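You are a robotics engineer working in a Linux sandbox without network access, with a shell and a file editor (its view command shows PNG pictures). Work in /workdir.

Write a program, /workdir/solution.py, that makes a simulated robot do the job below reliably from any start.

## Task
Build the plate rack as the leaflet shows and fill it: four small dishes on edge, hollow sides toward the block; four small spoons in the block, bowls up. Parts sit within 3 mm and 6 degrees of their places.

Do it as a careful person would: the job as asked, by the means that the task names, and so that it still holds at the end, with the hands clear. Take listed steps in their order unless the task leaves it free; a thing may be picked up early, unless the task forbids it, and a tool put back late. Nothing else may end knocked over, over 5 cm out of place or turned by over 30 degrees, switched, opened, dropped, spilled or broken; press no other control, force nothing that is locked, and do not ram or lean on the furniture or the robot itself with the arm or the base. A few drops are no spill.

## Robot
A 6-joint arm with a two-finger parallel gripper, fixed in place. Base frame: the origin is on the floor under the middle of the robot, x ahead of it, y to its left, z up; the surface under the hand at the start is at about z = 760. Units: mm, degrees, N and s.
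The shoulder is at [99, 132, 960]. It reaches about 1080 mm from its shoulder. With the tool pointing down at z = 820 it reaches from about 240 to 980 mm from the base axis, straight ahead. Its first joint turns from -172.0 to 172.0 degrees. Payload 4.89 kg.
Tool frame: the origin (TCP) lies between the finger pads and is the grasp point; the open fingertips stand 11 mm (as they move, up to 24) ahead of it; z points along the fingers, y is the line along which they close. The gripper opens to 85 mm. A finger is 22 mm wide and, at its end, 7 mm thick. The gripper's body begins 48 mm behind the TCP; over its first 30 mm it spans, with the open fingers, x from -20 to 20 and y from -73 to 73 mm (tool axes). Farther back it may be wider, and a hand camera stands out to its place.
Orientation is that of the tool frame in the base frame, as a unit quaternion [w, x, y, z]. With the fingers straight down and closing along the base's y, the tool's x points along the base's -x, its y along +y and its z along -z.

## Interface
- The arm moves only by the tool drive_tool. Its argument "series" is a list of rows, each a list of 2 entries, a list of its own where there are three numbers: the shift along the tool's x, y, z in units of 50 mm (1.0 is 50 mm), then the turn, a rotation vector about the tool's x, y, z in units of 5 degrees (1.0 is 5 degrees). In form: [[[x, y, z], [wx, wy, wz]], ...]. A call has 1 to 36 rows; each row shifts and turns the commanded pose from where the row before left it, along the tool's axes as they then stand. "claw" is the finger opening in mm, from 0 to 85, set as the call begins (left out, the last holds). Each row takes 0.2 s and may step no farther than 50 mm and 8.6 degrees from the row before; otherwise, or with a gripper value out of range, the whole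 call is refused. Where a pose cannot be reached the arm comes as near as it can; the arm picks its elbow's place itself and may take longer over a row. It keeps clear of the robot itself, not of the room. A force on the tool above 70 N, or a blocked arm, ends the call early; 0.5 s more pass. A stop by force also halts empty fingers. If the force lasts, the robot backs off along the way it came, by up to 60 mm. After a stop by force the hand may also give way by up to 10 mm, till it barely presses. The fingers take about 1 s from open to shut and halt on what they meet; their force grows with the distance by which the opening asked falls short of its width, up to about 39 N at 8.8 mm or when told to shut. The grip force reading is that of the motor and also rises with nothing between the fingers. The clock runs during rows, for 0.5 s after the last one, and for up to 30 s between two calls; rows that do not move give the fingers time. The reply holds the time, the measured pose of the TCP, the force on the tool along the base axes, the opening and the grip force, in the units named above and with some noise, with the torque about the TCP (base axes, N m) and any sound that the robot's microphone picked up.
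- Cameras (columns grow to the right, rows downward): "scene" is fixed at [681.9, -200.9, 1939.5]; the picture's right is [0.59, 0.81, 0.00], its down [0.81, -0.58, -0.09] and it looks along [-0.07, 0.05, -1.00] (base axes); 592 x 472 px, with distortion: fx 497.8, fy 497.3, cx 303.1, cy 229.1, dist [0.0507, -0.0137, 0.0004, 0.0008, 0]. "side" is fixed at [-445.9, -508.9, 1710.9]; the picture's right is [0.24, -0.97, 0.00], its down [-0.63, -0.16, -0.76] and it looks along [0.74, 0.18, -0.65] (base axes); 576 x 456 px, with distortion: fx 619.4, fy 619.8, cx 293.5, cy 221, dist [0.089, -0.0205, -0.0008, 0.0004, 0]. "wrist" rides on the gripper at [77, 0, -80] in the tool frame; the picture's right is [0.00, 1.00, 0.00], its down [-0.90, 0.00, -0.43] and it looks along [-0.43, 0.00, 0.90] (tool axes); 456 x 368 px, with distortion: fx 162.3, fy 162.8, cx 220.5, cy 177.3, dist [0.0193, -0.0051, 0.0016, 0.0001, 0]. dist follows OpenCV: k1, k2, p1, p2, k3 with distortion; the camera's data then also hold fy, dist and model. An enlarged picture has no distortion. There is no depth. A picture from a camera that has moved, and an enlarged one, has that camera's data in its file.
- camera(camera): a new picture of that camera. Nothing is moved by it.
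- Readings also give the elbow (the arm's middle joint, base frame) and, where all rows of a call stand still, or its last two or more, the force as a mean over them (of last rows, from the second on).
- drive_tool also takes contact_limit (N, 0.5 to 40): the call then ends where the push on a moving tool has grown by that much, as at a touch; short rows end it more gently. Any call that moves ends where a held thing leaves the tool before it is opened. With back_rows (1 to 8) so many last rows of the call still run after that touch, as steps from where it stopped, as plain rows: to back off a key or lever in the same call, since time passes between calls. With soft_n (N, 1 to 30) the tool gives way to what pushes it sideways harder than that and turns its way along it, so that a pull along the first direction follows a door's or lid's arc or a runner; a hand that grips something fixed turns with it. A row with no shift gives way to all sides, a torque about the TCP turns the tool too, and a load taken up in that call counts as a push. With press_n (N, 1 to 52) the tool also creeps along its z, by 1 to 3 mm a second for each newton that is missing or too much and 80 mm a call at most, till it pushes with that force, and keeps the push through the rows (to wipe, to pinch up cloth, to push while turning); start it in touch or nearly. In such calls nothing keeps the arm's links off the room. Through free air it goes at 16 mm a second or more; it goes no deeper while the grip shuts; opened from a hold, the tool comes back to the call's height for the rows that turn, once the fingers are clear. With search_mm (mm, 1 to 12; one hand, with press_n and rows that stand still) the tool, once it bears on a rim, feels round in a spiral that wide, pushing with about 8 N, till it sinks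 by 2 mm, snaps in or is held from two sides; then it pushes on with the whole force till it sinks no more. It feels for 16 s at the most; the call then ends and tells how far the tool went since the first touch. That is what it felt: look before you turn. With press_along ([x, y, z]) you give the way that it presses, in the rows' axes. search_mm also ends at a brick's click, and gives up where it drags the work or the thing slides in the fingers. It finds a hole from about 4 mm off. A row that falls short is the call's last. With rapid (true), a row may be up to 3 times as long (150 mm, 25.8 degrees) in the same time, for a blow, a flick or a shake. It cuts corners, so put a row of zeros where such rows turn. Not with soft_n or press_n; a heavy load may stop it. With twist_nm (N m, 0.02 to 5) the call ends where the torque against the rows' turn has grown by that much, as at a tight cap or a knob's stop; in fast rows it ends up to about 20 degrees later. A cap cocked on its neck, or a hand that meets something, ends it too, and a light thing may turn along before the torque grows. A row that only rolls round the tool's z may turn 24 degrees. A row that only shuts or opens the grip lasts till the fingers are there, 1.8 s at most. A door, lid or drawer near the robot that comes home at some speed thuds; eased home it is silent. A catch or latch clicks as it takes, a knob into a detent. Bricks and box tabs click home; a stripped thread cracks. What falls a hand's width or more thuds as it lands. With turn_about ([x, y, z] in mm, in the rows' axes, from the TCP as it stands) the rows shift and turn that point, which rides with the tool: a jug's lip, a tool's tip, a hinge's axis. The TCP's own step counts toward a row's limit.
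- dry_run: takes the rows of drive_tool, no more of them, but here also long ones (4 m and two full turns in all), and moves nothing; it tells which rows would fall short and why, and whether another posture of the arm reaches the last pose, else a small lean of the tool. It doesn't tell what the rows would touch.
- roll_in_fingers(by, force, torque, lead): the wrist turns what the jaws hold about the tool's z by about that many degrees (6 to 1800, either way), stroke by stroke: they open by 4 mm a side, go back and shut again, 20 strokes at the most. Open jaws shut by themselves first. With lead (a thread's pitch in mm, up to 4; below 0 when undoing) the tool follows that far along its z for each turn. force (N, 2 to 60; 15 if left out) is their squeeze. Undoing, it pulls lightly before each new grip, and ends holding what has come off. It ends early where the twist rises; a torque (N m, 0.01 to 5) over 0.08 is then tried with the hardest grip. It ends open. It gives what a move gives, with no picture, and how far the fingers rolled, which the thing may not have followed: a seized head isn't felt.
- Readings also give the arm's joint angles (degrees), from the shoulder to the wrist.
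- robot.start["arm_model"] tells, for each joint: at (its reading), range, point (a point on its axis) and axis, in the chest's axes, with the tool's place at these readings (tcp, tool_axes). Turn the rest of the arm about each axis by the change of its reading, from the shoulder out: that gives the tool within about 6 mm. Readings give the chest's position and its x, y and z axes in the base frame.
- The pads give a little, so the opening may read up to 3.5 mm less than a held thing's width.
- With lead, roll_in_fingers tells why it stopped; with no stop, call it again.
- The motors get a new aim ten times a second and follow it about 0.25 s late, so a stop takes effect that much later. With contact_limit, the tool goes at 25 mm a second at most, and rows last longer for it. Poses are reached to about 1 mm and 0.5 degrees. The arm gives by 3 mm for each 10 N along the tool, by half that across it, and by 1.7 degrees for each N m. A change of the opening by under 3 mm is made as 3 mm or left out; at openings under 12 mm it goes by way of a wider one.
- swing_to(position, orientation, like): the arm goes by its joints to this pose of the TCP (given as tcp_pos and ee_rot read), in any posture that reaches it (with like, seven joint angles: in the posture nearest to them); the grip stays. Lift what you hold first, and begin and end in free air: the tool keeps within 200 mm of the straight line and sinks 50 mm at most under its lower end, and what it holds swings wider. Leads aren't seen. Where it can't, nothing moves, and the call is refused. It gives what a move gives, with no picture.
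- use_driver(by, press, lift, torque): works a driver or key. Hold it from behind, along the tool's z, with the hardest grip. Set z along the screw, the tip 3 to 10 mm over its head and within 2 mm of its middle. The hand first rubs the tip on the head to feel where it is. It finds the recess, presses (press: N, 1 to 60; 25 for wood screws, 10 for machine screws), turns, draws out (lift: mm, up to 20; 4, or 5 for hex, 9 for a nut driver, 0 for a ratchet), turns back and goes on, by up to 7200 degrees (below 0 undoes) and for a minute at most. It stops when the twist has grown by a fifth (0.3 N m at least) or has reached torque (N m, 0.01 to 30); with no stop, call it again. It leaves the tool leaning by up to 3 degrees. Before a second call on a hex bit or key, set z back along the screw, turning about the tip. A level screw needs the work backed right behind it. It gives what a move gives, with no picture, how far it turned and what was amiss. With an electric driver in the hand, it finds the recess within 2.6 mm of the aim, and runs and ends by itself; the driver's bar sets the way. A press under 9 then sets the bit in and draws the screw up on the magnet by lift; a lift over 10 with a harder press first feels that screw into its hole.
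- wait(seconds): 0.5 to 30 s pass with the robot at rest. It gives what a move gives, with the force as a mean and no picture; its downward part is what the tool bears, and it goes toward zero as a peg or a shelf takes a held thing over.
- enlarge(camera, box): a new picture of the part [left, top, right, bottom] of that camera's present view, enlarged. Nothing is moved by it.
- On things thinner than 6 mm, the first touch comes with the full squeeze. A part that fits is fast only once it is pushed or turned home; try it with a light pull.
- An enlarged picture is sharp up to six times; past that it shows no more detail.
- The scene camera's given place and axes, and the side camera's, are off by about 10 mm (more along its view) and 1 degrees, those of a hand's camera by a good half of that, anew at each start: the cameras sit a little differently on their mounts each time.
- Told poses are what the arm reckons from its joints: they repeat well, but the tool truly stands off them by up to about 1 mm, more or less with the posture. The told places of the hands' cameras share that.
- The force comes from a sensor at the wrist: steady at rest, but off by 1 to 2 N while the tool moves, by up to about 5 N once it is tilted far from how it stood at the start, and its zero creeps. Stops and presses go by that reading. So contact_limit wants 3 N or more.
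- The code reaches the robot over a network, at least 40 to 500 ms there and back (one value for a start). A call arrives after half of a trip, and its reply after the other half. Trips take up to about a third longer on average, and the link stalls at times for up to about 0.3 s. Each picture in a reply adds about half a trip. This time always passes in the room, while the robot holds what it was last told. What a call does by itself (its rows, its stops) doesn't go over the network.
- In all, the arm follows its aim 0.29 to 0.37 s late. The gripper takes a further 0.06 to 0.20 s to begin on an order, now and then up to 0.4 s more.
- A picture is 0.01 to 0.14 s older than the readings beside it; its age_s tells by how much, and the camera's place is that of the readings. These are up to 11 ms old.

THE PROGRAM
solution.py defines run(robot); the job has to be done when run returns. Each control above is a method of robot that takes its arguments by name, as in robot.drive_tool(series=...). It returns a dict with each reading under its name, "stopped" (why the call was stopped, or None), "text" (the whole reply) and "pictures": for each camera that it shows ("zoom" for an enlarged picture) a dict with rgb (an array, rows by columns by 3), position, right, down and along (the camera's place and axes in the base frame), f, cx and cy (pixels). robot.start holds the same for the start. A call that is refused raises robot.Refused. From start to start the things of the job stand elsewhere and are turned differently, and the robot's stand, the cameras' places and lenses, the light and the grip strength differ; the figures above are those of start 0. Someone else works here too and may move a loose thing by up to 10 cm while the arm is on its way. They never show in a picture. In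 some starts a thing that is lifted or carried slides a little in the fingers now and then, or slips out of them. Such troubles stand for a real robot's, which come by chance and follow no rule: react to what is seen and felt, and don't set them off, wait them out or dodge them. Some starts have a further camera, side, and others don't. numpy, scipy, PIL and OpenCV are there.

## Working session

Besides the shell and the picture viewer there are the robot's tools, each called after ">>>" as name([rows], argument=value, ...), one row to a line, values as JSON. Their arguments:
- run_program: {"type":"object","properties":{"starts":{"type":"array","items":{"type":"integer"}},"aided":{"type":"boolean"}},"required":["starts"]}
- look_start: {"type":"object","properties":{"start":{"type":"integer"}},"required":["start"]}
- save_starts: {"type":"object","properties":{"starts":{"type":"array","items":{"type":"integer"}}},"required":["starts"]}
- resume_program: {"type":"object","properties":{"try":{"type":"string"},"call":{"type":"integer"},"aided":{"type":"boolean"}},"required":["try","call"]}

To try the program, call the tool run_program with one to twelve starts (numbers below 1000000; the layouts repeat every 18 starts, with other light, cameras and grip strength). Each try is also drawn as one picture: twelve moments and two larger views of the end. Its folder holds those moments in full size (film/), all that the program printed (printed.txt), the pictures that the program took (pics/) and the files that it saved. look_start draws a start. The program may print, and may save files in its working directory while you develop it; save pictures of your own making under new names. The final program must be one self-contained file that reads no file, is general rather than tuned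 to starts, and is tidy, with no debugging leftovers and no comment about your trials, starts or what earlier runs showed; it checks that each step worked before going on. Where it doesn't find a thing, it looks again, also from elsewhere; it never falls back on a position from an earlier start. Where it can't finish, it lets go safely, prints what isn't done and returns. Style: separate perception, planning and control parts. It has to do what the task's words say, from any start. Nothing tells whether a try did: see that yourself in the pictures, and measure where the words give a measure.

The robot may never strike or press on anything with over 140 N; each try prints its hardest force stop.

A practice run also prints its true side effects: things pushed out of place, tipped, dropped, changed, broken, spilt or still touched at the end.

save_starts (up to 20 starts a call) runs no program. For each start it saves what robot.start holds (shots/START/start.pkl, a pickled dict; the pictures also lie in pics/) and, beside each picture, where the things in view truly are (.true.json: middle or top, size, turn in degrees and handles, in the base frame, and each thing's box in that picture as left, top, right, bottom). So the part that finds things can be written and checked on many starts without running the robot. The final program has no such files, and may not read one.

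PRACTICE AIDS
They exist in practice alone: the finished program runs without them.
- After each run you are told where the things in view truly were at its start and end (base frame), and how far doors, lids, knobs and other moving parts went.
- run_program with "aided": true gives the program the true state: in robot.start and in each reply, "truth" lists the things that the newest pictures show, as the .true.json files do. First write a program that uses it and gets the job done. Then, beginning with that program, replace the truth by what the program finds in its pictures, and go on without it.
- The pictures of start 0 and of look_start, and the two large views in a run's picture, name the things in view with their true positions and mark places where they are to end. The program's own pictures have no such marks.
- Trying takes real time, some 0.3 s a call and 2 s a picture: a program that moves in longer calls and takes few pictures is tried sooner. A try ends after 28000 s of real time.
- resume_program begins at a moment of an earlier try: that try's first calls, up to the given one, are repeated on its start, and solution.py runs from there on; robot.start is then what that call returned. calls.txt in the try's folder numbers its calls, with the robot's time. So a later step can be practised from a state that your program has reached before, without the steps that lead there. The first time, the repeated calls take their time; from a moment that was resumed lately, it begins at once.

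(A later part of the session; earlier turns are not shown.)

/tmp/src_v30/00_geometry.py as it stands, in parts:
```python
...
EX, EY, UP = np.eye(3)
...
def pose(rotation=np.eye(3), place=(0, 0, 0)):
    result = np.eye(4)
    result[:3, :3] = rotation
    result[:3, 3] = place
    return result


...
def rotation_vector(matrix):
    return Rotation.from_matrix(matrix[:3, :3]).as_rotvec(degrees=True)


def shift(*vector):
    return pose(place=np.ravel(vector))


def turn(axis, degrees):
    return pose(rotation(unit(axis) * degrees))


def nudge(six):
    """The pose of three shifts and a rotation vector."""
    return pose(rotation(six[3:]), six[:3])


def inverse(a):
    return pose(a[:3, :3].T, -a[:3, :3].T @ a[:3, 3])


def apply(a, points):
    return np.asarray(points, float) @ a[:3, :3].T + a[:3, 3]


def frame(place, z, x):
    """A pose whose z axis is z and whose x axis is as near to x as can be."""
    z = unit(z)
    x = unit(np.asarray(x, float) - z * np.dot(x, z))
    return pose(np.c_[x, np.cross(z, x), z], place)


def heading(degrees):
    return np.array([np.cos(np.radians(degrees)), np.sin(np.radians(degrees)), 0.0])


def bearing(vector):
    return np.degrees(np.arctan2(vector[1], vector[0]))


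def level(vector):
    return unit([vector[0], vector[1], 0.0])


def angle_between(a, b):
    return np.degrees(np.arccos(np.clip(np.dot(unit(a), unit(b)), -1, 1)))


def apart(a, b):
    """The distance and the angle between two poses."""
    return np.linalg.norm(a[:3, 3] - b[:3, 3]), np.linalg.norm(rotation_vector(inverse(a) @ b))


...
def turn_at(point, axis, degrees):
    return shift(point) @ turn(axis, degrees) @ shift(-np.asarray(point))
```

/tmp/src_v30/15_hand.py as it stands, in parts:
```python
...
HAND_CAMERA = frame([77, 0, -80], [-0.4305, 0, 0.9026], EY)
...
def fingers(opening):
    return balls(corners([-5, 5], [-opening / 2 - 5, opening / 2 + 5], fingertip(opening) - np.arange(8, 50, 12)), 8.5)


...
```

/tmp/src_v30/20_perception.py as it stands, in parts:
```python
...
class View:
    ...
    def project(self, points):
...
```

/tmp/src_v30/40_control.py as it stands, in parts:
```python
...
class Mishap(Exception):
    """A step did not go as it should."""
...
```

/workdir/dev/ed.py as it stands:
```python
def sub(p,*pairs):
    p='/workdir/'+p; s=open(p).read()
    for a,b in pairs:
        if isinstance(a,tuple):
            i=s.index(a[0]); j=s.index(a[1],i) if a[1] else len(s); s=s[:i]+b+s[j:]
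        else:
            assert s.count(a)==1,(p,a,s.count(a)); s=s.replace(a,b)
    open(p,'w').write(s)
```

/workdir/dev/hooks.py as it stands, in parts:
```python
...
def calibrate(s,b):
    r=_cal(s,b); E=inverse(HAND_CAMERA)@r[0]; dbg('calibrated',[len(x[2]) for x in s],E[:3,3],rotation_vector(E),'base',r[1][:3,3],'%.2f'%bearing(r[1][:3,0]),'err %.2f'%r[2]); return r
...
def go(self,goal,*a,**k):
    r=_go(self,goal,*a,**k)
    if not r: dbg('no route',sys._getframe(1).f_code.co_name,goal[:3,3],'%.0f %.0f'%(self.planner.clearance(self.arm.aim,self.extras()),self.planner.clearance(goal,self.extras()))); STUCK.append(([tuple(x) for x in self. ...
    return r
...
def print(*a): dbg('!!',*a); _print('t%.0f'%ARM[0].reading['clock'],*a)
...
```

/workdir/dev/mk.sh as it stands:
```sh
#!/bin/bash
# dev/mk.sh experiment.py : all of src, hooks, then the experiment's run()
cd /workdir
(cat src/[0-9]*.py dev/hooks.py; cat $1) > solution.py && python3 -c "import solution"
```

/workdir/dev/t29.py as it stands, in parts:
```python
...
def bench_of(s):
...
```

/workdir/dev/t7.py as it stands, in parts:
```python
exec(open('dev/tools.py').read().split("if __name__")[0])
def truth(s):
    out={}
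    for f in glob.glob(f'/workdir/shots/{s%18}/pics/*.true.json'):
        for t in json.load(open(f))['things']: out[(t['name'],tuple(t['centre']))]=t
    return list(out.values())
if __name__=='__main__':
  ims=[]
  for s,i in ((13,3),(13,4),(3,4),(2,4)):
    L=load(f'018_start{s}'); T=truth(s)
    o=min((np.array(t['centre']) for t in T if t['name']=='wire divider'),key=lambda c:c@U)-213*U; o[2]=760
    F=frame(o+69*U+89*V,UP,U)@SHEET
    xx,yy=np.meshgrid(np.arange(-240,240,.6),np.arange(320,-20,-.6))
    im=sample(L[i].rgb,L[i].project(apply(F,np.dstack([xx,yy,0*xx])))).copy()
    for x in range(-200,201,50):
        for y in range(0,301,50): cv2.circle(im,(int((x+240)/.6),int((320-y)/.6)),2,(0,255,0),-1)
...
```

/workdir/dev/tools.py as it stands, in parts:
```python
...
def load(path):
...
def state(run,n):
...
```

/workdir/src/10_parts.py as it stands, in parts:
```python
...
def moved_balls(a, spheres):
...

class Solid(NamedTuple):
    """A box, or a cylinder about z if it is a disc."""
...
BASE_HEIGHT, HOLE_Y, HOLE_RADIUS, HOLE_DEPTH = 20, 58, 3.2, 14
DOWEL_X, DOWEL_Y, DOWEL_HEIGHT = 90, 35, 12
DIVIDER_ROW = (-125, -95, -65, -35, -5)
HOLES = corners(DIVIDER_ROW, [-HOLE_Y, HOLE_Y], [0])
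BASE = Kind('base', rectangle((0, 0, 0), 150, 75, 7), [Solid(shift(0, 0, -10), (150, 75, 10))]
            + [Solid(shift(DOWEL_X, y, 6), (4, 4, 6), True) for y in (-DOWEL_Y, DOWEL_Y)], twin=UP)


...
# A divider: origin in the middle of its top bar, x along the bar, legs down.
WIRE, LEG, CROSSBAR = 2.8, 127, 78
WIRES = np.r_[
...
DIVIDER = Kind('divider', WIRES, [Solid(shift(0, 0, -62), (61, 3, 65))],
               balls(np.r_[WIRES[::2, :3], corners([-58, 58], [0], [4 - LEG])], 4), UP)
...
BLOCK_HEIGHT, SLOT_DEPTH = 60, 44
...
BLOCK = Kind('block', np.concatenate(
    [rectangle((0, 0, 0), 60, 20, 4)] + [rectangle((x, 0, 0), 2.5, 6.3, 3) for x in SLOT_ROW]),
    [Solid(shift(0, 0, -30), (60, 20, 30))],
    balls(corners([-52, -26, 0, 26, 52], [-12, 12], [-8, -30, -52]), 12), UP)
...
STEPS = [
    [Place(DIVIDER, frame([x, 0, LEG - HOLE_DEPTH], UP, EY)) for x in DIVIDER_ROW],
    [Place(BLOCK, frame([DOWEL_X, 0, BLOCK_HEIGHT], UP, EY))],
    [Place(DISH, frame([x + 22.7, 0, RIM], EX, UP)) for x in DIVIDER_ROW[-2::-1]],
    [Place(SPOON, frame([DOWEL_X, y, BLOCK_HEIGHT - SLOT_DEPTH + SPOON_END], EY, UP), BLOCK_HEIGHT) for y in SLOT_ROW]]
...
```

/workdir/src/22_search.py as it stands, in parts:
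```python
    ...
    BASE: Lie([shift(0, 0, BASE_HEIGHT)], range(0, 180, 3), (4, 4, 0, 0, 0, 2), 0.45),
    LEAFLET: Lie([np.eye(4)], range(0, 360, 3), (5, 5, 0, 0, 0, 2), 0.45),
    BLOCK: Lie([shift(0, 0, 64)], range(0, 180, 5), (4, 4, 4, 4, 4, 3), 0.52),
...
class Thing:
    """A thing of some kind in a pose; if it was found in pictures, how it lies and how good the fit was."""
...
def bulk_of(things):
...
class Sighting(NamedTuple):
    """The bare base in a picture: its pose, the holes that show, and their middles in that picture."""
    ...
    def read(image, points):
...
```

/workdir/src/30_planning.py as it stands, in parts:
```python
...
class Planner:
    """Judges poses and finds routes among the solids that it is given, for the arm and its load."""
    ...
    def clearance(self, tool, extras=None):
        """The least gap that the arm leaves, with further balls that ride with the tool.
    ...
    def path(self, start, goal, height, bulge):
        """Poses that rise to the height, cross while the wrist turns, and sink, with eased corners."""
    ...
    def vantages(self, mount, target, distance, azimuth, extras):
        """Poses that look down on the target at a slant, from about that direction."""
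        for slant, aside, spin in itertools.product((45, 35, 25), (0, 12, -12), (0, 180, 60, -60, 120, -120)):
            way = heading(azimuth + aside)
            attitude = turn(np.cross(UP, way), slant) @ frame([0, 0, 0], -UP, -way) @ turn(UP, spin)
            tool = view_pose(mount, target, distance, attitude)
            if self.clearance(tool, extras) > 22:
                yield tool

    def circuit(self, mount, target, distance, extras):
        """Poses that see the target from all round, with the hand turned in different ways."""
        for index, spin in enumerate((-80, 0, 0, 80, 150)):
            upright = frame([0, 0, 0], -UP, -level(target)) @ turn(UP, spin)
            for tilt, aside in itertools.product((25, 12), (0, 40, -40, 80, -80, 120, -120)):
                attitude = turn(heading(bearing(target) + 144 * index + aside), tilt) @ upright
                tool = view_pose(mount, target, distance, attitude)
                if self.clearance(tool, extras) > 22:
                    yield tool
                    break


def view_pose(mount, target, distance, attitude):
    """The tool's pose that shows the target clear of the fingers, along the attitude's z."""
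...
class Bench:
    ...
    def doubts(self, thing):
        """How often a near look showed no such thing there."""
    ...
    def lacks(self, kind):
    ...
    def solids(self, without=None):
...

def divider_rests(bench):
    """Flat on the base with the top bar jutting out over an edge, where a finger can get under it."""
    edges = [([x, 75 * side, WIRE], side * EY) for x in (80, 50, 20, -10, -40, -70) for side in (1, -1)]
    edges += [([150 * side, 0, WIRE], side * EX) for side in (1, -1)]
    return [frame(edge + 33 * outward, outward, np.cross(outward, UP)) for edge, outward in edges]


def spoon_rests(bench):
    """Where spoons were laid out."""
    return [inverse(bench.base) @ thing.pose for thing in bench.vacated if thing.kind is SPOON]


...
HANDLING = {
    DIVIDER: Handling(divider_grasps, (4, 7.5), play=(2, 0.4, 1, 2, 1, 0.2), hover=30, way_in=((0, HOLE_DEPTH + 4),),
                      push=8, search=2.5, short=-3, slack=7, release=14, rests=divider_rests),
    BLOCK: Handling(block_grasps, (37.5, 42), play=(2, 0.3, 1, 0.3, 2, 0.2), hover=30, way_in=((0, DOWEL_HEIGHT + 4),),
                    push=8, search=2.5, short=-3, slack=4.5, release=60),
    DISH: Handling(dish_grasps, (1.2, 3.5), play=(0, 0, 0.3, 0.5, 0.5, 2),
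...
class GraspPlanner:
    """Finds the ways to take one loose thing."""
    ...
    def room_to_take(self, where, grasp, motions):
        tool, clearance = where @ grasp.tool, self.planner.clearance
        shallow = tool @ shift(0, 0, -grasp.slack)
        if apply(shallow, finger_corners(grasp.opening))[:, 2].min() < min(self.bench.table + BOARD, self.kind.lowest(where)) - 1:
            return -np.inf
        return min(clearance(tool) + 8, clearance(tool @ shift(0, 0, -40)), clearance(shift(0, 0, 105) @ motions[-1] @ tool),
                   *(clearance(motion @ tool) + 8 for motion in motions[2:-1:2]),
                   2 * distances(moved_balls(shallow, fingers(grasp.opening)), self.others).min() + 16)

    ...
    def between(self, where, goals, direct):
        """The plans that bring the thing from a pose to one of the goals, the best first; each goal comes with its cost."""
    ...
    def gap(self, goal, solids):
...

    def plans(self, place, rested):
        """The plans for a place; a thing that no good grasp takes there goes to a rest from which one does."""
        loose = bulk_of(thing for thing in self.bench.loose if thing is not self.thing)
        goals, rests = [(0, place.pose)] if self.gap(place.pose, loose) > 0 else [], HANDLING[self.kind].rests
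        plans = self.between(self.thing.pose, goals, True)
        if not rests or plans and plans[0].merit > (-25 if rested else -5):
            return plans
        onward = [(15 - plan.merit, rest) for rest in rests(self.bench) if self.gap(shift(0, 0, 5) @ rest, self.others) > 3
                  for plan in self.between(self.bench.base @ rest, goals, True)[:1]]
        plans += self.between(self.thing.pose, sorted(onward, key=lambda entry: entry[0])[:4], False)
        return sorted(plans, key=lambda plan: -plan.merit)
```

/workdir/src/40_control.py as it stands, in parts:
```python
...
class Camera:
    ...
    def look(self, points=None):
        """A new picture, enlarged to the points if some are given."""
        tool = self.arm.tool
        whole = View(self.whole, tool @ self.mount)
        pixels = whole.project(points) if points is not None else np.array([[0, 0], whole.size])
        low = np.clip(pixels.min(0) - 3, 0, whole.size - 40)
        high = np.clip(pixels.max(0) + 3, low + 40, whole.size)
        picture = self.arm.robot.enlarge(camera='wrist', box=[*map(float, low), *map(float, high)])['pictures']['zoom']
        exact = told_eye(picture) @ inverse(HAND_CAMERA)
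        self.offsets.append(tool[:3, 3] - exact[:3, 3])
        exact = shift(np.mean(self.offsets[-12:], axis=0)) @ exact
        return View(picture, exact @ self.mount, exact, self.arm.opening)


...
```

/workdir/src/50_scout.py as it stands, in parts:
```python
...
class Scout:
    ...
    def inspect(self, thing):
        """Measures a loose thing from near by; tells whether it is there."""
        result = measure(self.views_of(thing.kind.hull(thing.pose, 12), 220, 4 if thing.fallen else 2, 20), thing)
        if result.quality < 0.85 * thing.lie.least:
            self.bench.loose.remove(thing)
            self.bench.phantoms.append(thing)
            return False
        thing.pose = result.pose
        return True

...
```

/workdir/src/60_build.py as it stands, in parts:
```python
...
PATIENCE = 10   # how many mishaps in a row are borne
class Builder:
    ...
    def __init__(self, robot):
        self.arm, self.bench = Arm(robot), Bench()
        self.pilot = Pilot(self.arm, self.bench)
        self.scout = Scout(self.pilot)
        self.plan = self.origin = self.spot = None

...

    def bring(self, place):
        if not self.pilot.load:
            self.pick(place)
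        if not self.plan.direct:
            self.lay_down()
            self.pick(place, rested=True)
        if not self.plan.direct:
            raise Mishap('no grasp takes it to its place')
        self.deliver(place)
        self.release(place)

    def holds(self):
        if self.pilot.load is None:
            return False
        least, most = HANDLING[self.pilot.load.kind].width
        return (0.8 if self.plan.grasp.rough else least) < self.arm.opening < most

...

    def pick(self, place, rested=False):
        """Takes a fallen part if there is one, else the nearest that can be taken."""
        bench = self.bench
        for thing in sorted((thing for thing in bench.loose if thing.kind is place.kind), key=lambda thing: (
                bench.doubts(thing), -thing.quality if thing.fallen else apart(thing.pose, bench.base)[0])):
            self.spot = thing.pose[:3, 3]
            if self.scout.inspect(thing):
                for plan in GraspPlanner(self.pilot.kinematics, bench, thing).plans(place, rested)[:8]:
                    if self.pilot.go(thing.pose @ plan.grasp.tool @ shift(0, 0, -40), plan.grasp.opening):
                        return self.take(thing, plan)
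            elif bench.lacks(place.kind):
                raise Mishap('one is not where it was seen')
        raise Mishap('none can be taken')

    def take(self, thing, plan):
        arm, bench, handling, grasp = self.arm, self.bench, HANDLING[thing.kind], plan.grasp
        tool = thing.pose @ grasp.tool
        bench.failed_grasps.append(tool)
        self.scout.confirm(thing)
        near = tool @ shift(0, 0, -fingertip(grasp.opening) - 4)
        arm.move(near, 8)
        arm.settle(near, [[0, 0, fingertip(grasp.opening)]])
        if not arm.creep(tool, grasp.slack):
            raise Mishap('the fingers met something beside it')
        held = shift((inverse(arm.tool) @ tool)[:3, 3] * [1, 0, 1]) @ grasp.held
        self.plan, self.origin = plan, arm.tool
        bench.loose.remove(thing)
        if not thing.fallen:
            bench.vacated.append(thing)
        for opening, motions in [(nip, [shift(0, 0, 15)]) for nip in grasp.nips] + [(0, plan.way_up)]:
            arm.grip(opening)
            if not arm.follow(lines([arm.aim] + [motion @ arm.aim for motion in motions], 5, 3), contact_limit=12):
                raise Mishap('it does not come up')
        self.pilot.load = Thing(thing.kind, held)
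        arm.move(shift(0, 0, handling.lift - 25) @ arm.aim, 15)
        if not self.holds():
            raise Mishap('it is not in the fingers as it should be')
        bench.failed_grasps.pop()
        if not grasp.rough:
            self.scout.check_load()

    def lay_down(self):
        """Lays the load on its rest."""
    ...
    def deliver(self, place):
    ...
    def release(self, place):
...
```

```bash
cd /workdir; rm -rf runs/00* runs/01* runs/02[0-6]*; cat dev/t29.py | head -40; cat > dev/t46.py <<'E'
import sys; sys.path.insert(0,'dev')
from tools import *
e,k,c=state('032_start35',0); rng=np.random.default_rng(0); L=load('032_start35'); proto=L[1]
pl=Planner(k,e.solids())
def circuit(distance,sides):
    out=[]
    for index, spin in enumerate((-80, 0, 0, 80, 150)):
        target=e.base[:3,3]; upright = frame([0, 0, 0], -UP, -level(target)) @ turn(UP, spin)
        for tilt, aside in itertools.product((25, 12), (0, 40, -40, 80, -80, 120, -120)):
            attitude = turn(heading(bearing(target) + 144 * index + aside), tilt) @ upright
            tool = view_pose(HAND_CAMERA, target, distance, attitude)@turn_at(HAND_CAMERA[:3,3],EX,sides[index])
            if pl.clearance(tool, fingers(85)) > 22: out.append(tool); break
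    return out
import copy
for sides in ((0,)*5,(25,-25,25,-25,0),(25,-25,25,25,-25),(-25,-25,25,25,25),(32,-32,32,-32,32)):
  for d in (470,230):
    tools=circuit(d,sides); E=[]
    for t in range(25):
        S=[]
        for tool in tools:
            v=copy.copy(proto); v.tool=tool; v.eye=tool@nudge(rng.normal(size=6)*[.25,.25,.25,.02,.02,.02])@HAND_CAMERA
            S.append(Sighting(v,e.base,HOLES,v.project(apply(e.base,HOLES))+rng.normal(size=(10,2))*.1))
        m,b,err=calibrate(S,e.base); D=inverse(HAND_CAMERA)@m; E.append(np.r_[D[:3,3],rotation_vector(D),(b-e.base)[:3,3]])
    print(sides,d,len(tools),np.sqrt((np.array(E)**2).mean(0)))
E
python3 dev/t46.py
```

```text
exec(open('dev/t7.py').read().split('if __name__==')[0])
def bench_of(s):
    T=truth(s); b=Bench(); K=Kinematics(pickle.load(open(f'/workdir/shots/{s%18}/start.pkl','rb')))
    get=lambda n:[t for t in T if t['name']==n]
    yaw=lambda t:t.get('turn',t.get('yaw'))
    o=min((np.array(t['centre']) for t in get('wire divider')),key=lambda c:c@U)-213*U; o[2]=760
    t=get('plate rack base')[0]; b.base=shift(*t['centre'][:2],780)@turn(UP,yaw(t)); b.leaflet=frame(o+57*U+86*V,UP,U)
    L=[Thing(DIVIDER,frame([*t['centre'][:2],893],UP,V),LAID_OUT[DIVIDER]) for t in get('wire divider')]
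    L+=[Thing(DISH,shift(*t['centre'][:2],t['centre'][2]+9),LAID_OUT[DISH]) for t in get('small steel dish')]
    L+=[Thing(BLOCK,shift(*t['centre'][:2],t['centre'][2]+30)@turn(UP,yaw(t)+90),LAID_OUT[BLOCK]) for t in get('spoon block')]
    L+=[Thing(SPOON,frame(t['centre'],UP,V),LAID_OUT[SPOON]) for t in get('small steel spoon')]
    b.loose=L; b.row+=[apply(inverse(b.leaflet),t.pose[:3,3])[0] for t in L]
    return K,b,o
if __name__=='__main__':
  print(truth(0)[0])
  rng=np.random.default_rng(1)
  for s in range(0,18,2):
    K,b,o=bench_of(s); n=rng.integers(0,5)
    D=sorted([t for t in b.loose if t.kind is DIVIDER],key=lambda t:t.pose[:3,3]@U)
    for p,t in zip(STEPS[0][:n],D): b.built.append(p); b.loose.remove(t)
    t=D[n]; place=STEPS[0][n]; t0=time.time(); P=GraspPlanner(K,b,t).plans(place,False); line_='%d n%d standing %.0f %.1fs |'%(s,n,P[0].merit,time.time()-t0)
    for name,w in (('on base',b.base@shift(130,0,3)@turn(UP,90)@turn(EX,90)),('table',shift(o+200*U-150*V+3*UP)@turn(UP,rng.uniform(0,360))@turn(EX,90))):
        t.pose=w; t0=time.time(); P=GraspPlanner(K,b,t).plans(place,False)
        line_+=' %s %d %s %.1fs |'%(name,len(P),P and ('%.0f'%P[0].merit,P[0].direct,P[0].goal[:2,3].round().tolist(),P[0].grasp.tool[:3,3].round().tolist()),time.time()-t0)
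    print(line_)
(0, 0, 0, 0, 0) 470 5 [1.84 0.89 0.39 0.11 0.26 0.38 0.22 0.14 0.34]
(0, 0, 0, 0, 0) 230 5 [0.48 0.33 0.23 0.07 0.16 0.29 0.15 0.13 0.21]
(25, -25, 25, -25, 0) 470 5 [0.8  0.71 0.66 0.08 0.09 0.1  0.17 0.25 0.72]
(25, -25, 25, -25, 0) 230 5 [0.39 0.41 0.47 0.1  0.11 0.09 0.12 0.18 0.44]
(25, -25, 25, 25, -25) 470 5 [0.5  0.65 0.43 0.1  0.05 0.04 0.12 0.18 0.31]
(25, -25, 25, 25, -25) 230 5 [0.28 0.2  0.22 0.03 0.07 0.07 0.18 0.15 0.24]
(-25, -25, 25, 25, 25) 470 5 [0.84 0.41 0.43 0.05 0.09 0.06 0.23 0.13 0.38]
(-25, -25, 25, 25, 25) 230 5 [0.34 0.27 0.18 0.06 0.07 0.06 0.16 0.11 0.29]
(32, -32, 32, -32, 32) 470 5 [0.65 0.63 0.8  0.08 0.06 0.06 0.25 0.19 0.98]
(32, -32, 32, -32, 32) 230 5 [0.33 0.29 0.4  0.05 0.07 0.08 0.18 0.15 0.46]
```

```bash
cd /workdir; cp -r src /tmp/src_v32; python3 - <<'E'
import sys; sys.path.insert(0,'dev')
from ed import sub
sub('src/30_planning.py',
("""        \"\"\"Poses that see the target from all round, with the hand turned in different ways.\"\"\"
        for index, spin in enumerate((-80, 0, 0, 80, 150)):""",
"""        \"\"\"Poses that see the target from all round, with the hand turned in different ways and looking past it.\"\"\"
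        for index, (spin, glance) in enumerate(((-80, 25), (0, -25), (0, 25), (80, 25), (150, -25))):"""),
("""                tool = view_pose(mount, target, distance, attitude)
                if self.clearance(tool, extras) > 22:
                    yield tool
                    break""","""                tool = view_pose(mount, target, distance, attitude) @ turn_at(mount[:3, 3], EX, glance)
                if self.clearance(tool, extras) > 22:
                    yield tool
                    break"""),
(("def divider_rests","def spoon_rests"),'''def divider_rests(bench):
    """Flat on the base's free half, with the top bar jutting out over an edge, where a finger can get under it."""
    def jutting(edge, degrees, jut):
        return frame([*edge, WIRE] + jut * heading(degrees), heading(degrees), heading(degrees - 90))

    sides = [jutting([x, 75 * side], degrees * side, jut) for side in (1, -1)
             for x, degrees, jut in ((80, 90, 25), (95, 70, 30), (120, 60, 32))]
    return sides + [jutting([150, 0], 0, 36)]


'''))
sub('src/10_parts.py',("WIRE, LEG, CROSSBAR = 2.8, 127, 78","WIRE, LEG, CROSSBAR = 2.8, 127, 80.2"),
("""            + [Solid(shift(DOWEL_X, y, 6), (4, 4, 6), True) for y in (-DOWEL_Y, DOWEL_Y)], twin=UP)""",
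"""            + [Solid(shift(DOWEL_X, y, 6), (4, 4, 6), True) for y in (-DOWEL_Y, DOWEL_Y)]
            + [Solid(shift(-65, y, 3.5), (74, 4, 3.5)) for y in (-RIB_Y, RIB_Y)], twin=UP)"""),
("DOWEL_X, DOWEL_Y, DOWEL_HEIGHT = 90, 35, 12","DOWEL_X, DOWEL_Y, DOWEL_HEIGHT, RIB_Y = 90, 35, 12, 36"))
sub('src/22_search.py',("(5, 5, 0, 0, 0, 2), 0.45)","(5, 5, 0, 0, 0, 2), 0.36)"))
sub('src/40_control.py',('''        """A new picture, enlarged to the points if some are given."""
''','''        """A new picture with the arm at rest, enlarged to the points if some are given."""
        self.arm.rest()
'''))
sub('src/50_scout.py',("220, 4 if thing.fallen else 2, 20)","220, 4 if thing.fallen or thing.kind is DIVIDER else 2, 20)"))
E
cat > dev/t47.py <<'E'
exec(open('dev/t29.py').read().split("if __name__=='__main__':\n  print")[0])
for s in range(int(sys.argv[1]),18,2):
    K,b,o=bench_of(s); D=sorted([t for t in b.loose if t.kind is DIVIDER],key=lambda t:t.pose[:3,3]@U)
    blk=[t for t in b.loose if t.kind is BLOCK][0]; print(s,'block',(inverse(b.base)@blk.pose)[:2,3].round(),end=' ')
    for n,(p,t) in enumerate(zip(STEPS[0],D)):
        b.vacated.append(Thing(DIVIDER,t.pose))
        if n in (0,1,2,4):
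            G=GraspPlanner(K,b,t); out=[]
            for i,rest in enumerate(divider_rests(b)):
                if G.gap(shift(0,0,5)@rest,G.others)>3:
                    P=G.between(b.base@rest,[(0,p.pose)],True)
                    if P: out.append('%d:%.0f/%d'%(i,P[0].merit,angle_between(P[0].grasp.tool[:3,2],-UP)))
            print('|',*out,end=' ')
        b.built.append(p); b.loose.remove(t)
    print(flush=True)
E
(python3 dev/t47.py 0 > /tmp/o0 2>&1 & python3 dev/t47.py 1 > /tmp/o1 2>&1; wait); cat /tmp/o0 /tmp/o1
```

```text
0 block [224. -97.] | 3:13/54 | 3:12/54 6:-50/90 | 3:12/54 6:-7/65 | 0:-58/100 3:12/54 6:3/75 
2 block [289. -43.] | 0:-21/70 1:-11/75 3:8/75 6:-49/90 | 0:-47/90 1:-17/75 3:5/65 6:-15/75 | 1:-53/70 3:5/65 6:-8/65 | 1:-14/75 3:5/65 6:-2/65 
4 block [  83. -144.] | 6:-16/70 | | 6:-14/65 | 6:3/75 
6 block [  96. -137.] | | 6:-44/90 | 6:-0/75 | 6:3/75 
8 block [  88. -127.] | | | 6:-52/70 | 6:2/65 
10 block [  57. -146.] | 6:-16/70 | 6:-44/90 | 6:-0/75 | 6:3/75 
12 block [ 237. -109.] | 0:-45/90 1:-46/90 3:9/75 | 0:-44/90 1:-46/90 3:4/75 6:-51/80 | 0:-44/90 1:-46/90 3:4/75 6:0/75 | 0:-44/90 1:-43/100 3:4/75 6:2/65 
14 block [ 218. -115.] | 0:-21/70 3:13/54 | 3:8/65 6:-49/90 | 3:11/54 6:-19/65 | 0:-54/100 3:11/54 6:3/75 
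16 block [ 255. -104.] | 0:-21/70 3:13/54 | 3:12/54 | 3:12/54 6:-13/75 | 0:-42/100 3:12/54 6:3/75 
1 block [279. -88.] | 3:8/75 | 3:6/65 6:-45/90 | 3:6/65 6:-10/65 | 0:-40/100 3:6/65 6:3/75 
3 block [ 157. -129.] | | 6:-45/90 | 6:-3/75 | 6:3/75 
5 block [ 251. -115.] | 3:12/54 | 3:12/54 | 3:12/54 6:-13/65 | 3:12/54 6:2/65 
7 block [ 232. -143.] | 3:13/54 6:-16/70 | 3:8/54 6:-49/90 | 3:11/54 6:-11/75 | 3:11/54 6:3/75 
9 block [ -55. -146.] | 3:12/54 | 3:12/54 | 3:12/54 6:-14/65 | 3:12/54 6:2/65 
11 block [ 180. -115.] | | | 6:-9/65 | 6:2/65 
13 block [292. -89.] | 3:13/54 | 3:12/54 | 3:12/54 | 3:12/54 6:1/65 
15 block [263. -96.] | 3:12/54 | 3:12/54 | 3:12/54 | 3:12/54 6:2/65 
17 block [ 267. -121.] | 3:12/54 | 3:11/54 6:-43/90 | 3:11/54 6:2/75 | 3:11/54 6:3/75 
```

```bash
cd /workdir; python3 - <<'E'
import sys; sys.path.insert(0,'dev')
from ed import sub
sub('src/30_planning.py',
(("def divider_rests","def spoon_rests"),'''def divider_rests(bench):
    """Flat on the base's free half, with the top bar jutting out over an edge, where a finger can get under it."""
    return [frame([*bar, WIRE], outward, np.cross(outward, UP)) for bar, outward in (((80, 100), EY), ((80, -100), -EY), ((186, 0), EX))]


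def block_rests(bench):
    """On the table beside the base, away from its free half."""
    return [shift(x, y, BLOCK_HEIGHT - BASE_HEIGHT) for x in (-110, -70, 270) for y in (-122, 122)]


'''),
("slack=4.5, release=60),","slack=4.5, release=60, rests=block_rests),"),
("""        return min(clearance(tool) + 8,""","""        jaws = np.r_[fingers(grasp.opening), fingers(grasp.opening) * [1, 0, 1, 1]]
        return min(clearance(tool) + 8,"""),
("moved_balls(shallow, fingers(grasp.opening)), self.others)","moved_balls(shallow, jaws), self.others)"),
(("    def plans(self, place, rested):",None),'''    def free_rests(self):
        rests = HANDLING[self.kind].rests
        return [rest for rest in (rests(self.bench) if rests else []) if self.gap(shift(0, 0, 5) @ rest, self.others) > 3]

    def plans(self, place, rested):
        """The plans for a place; a thing that no good grasp takes there goes to a rest from which one does."""
        loose = bulk_of(thing for thing in self.bench.loose if thing is not self.thing)
        goals = [(0, place.pose)] if self.gap(place.pose, loose) > 0 else []
        plans = self.between(self.thing.pose, goals, True)
        if plans and plans[0].merit > (-25 if rested else -5):
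            return plans
        onward = [(15 - plan.merit, rest) for rest in self.free_rests() for plan in self.between(self.bench.base @ rest, goals, True)[:1]]
        plans += self.between(self.thing.pose, sorted(onward, key=lambda entry: entry[0])[:4], False)
        return sorted(plans, key=lambda plan: -plan.merit)

    def asides(self):
        """The plans that only get the thing out of the way."""
        return self.between(self.thing.pose, [(0, rest) for rest in self.free_rests()], False)
''')) if False else None
E
cat dev/ed.py
```

```text
def sub(p,*pairs):
    p='/workdir/'+p; s=open(p).read()
    for a,b in pairs:
        if isinstance(a,tuple):
            i=s.index(a[0]); j=s.index(a[1],i) if a[1] else len(s); s=s[:i]+b+s[j:]
        else:
            assert s.count(a)==1,(p,a,s.count(a)); s=s.replace(a,b)
    open(p,'w').write(s)
```

```bash
cd /workdir; python3 - <<'E'
import sys; sys.path.insert(0,'dev')
from ed import sub
sub('src/30_planning.py',
(("def divider_rests","def spoon_rests"),'''def divider_rests(bench):
    """Flat on the base's free half, with the top bar jutting out over an edge, where a finger can get under it."""
    return [frame([*bar, WIRE], outward, np.cross(outward, UP)) for bar, outward in (((80, 100), EY), ((80, -100), -EY), ((186, 0), EX))]


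def block_rests(bench):
    """On the table beside the base, away from its free half."""
    return [shift(x, y, BLOCK_HEIGHT - BASE_HEIGHT) for x in (-110, -70, 270) for y in (-122, 122)]


'''),
("slack=4.5, release=60),","slack=4.5, release=60, rests=block_rests),"),
("""        return min(clearance(tool) + 8,""","""        jaws = np.r_[fingers(grasp.opening), fingers(grasp.opening) * [1, 0, 1, 1]]
        return min(clearance(tool) + 8,"""),
("moved_balls(shallow, fingers(grasp.opening)), self.others)","moved_balls(shallow, jaws), self.others)"),
(("    def plans(self, place, rested):",None),'''    def free_rests(self):
        rests = HANDLING[self.kind].rests
        return [rest for rest in (rests(self.bench) if rests else []) if self.gap(shift(0, 0, 5) @ rest, self.others) > 3]

    def plans(self, place):
        """The plans for a place; a thing that no good grasp takes there goes to a rest from which one does."""
        base, loose = self.bench.base, bulk_of(thing for thing in self.bench.loose if thing is not self.thing)
        goals, rests = [(0, place.pose)] if self.gap(place.pose, loose) > 0 else [], self.free_rests()
        plans = self.between(self.thing.pose, goals, True)
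        rested = any(apart(base @ rest, self.thing.pose)[0] < 12 for rest in rests)
        if plans and plans[0].merit > (-25 if rested else -5):
            return plans
        onward = [(15 - plan.merit, rest) for rest in rests for plan in self.between(base @ rest, goals, True)[:1]]
        plans += self.between(self.thing.pose, sorted(onward, key=lambda entry: entry[0])[:4], False)
        return sorted(plans, key=lambda plan: -plan.merit)

    def asides(self):
        """The plans that only get the thing out of the way."""
        return self.between(self.thing.pose, [(0, rest) for rest in self.free_rests()], False)
'''))
sub('src/60_build.py',
(("    def bring(self, place):","    def holds(self):"),'''    def bring(self, place):
        """Fills a place; on the way, things may have to be laid down elsewhere."""
        for _ in range(4):
            if not self.pilot.load:
                self.pick(place)
            if self.plan.direct:
                self.deliver(place)
                return self.release(place)
            self.lay_down()
        raise Mishap('no grasp takes it to its place')

'''),
(("    def pick(self, place, rested=False):","    def take(self"),'''    def pick(self, place):
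        """Takes a fallen part if there is one, else the nearest that can be taken."""
        bench = self.bench
        for thing in sorted((thing for thing in bench.loose if thing.kind is place.kind), key=lambda thing: (
                bench.doubts(thing), -thing.quality if thing.fallen else apart(thing.pose, bench.base)[0])):
            if self.scout.inspect(thing):
                plans = GraspPlanner(self.pilot.kinematics, bench, thing).plans(place)
                cramped = thing.fallen and not (plans and plans[0].merit > -12)
                if cramped and self.take_block_away(thing) or self.take_by(thing, plans):
                    return
            elif bench.lacks(place.kind):
                self.spot = thing.pose[:3, 3]
                raise Mishap('one is not where it was seen')
        raise Mishap('none can be taken')

    def take_block_away(self, thing):
        """Makes room for a thing, if the block is still where it was laid out; tells whether it took the block."""
        blocks = [other for other in self.bench.loose if other.kind is BLOCK and other is not thing and not other.fallen]
        return any(self.scout.inspect(block) and self.take_by(block, GraspPlanner(self.pilot.kinematics, self.bench, block).asides())
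                   for block in blocks)

    def take_by(self, thing, plans):
        """Takes a thing by the first plan to which there is a route; tells whether there was one."""
        for plan in plans[:8]:
            if self.pilot.go(thing.pose @ plan.grasp.tool @ shift(0, 0, -40), plan.grasp.opening):
                self.take(thing, plan)
                return True
        return False

'''),
("""        tool = thing.pose @ grasp.tool
        bench.failed""","""        tool, self.spot = thing.pose @ grasp.tool, thing.pose[:3, 3]
        bench.failed"""),
("self.plan = self.origin = self.spot = None","self.plan = self.origin = self.spot = None"))
E
sed -i 's/\.plans(place,False)/.plans(place)/' dev/t40.py dev/t29.py
cat > dev/t47.py <<'E'
exec(open('dev/t29.py').read().split("if __name__=='__main__':\n  print")[0])
for s in [4,6,8,10,3,11,0,12,1,2][int(sys.argv[1])::2]:
    K,b,o=bench_of(s); D=sorted([t for t in b.loose if t.kind is DIVIDER],key=lambda t:t.pose[:3,3]@U)
    blk=[t for t in b.loose if t.kind is BLOCK][0]; print(s,'block',(inverse(b.base)@blk.pose)[:2,3].round(),end=' '); p0=blk.pose
    for n,(p,t) in enumerate(zip(STEPS[0],D)):
        b.vacated.append(Thing(DIVIDER,t.pose)); t.pose=b.base@frame([185,0,3],EX,EY); t.pose=b.base@frame([60,0,3],-EX,EY)@shift(0,0,20)
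        if n in (0,1,3):
            blk.pose=p0; P=GraspPlanner(K,b,t).plans(p); print('|',P and '%.0f'%P[0].merit,end=' ')
            if not P or P[0].merit<-12:
                A=GraspPlanner(K,b,blk).asides(); blk.pose=b.base@A[0].goal; P=GraspPlanner(K,b,t).plans(p); print('aside %.0f'%A[0].merit,A[0].goal[:2,3],P and '%.0f'%P[0].merit,end=' ')
        b.built.append(p); b.loose.remove(t)
    print(flush=True)
E
(python3 dev/t47.py 0 > /tmp/o0 2>&1 & python3 dev/t47.py 1 > /tmp/o1 2>&1; wait); cat /tmp/o0 /tmp/o1
```

```text
4 block [  83. -144.] | -37 aside 26 [-110. -122.] -0 | -50 aside 26 [ -70. -122.] -0 | -19 aside 25 [ 270. -122.] -0 
8 block [  88. -127.] | -50 aside 26 [ -70. -122.] 0 | -46 aside 26 [ -70. -122.] 0 | -29 aside 26 [ 270. -122.] 0 
3 block [ 157. -129.] | -42 aside 26 [ -70. -122.] -2 | -44 aside 26 [ -70. -122.] -4 | -18 aside 26 [ 270. -122.] -4 
0 block [224. -97.] | 0 | -0 | -0 
1 block [279. -88.] | -4 | -7 | -7 
6 block [  96. -137.] | -37 aside 26 [ -70. -122.] -2 | -42 aside 26 [ -70. -122.] -4 | -9 
10 block [  57. -146.] | -27 aside 25 [ -70. -122.] -2 | -42 aside 25 [ -70. -122.] -4 | -9 
11 block [ 180. -115.] | -47 aside 26 [ -70. -122.] 0 | -46 aside 26 [ -70. -122.] -0 | -29 aside 26 [ 270. -122.] -0 
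12 block [ 237. -109.] | -4 | -9 | -9 
2 block [289. -43.] | -4 | -7 | -7 
```

```bash
cd /workdir; cat > dev/x5.py <<'E'

DROPS={'divider':(1,0.35,50,380),'block':(1,0.15,30,300),'dish':(1,0.3,30,520),'spoon':(1,0.35,40,450)}; SKIP=True; PATIENCE=4
E
dev/mk.sh dev/x5.py
```

```text
(no output)
```

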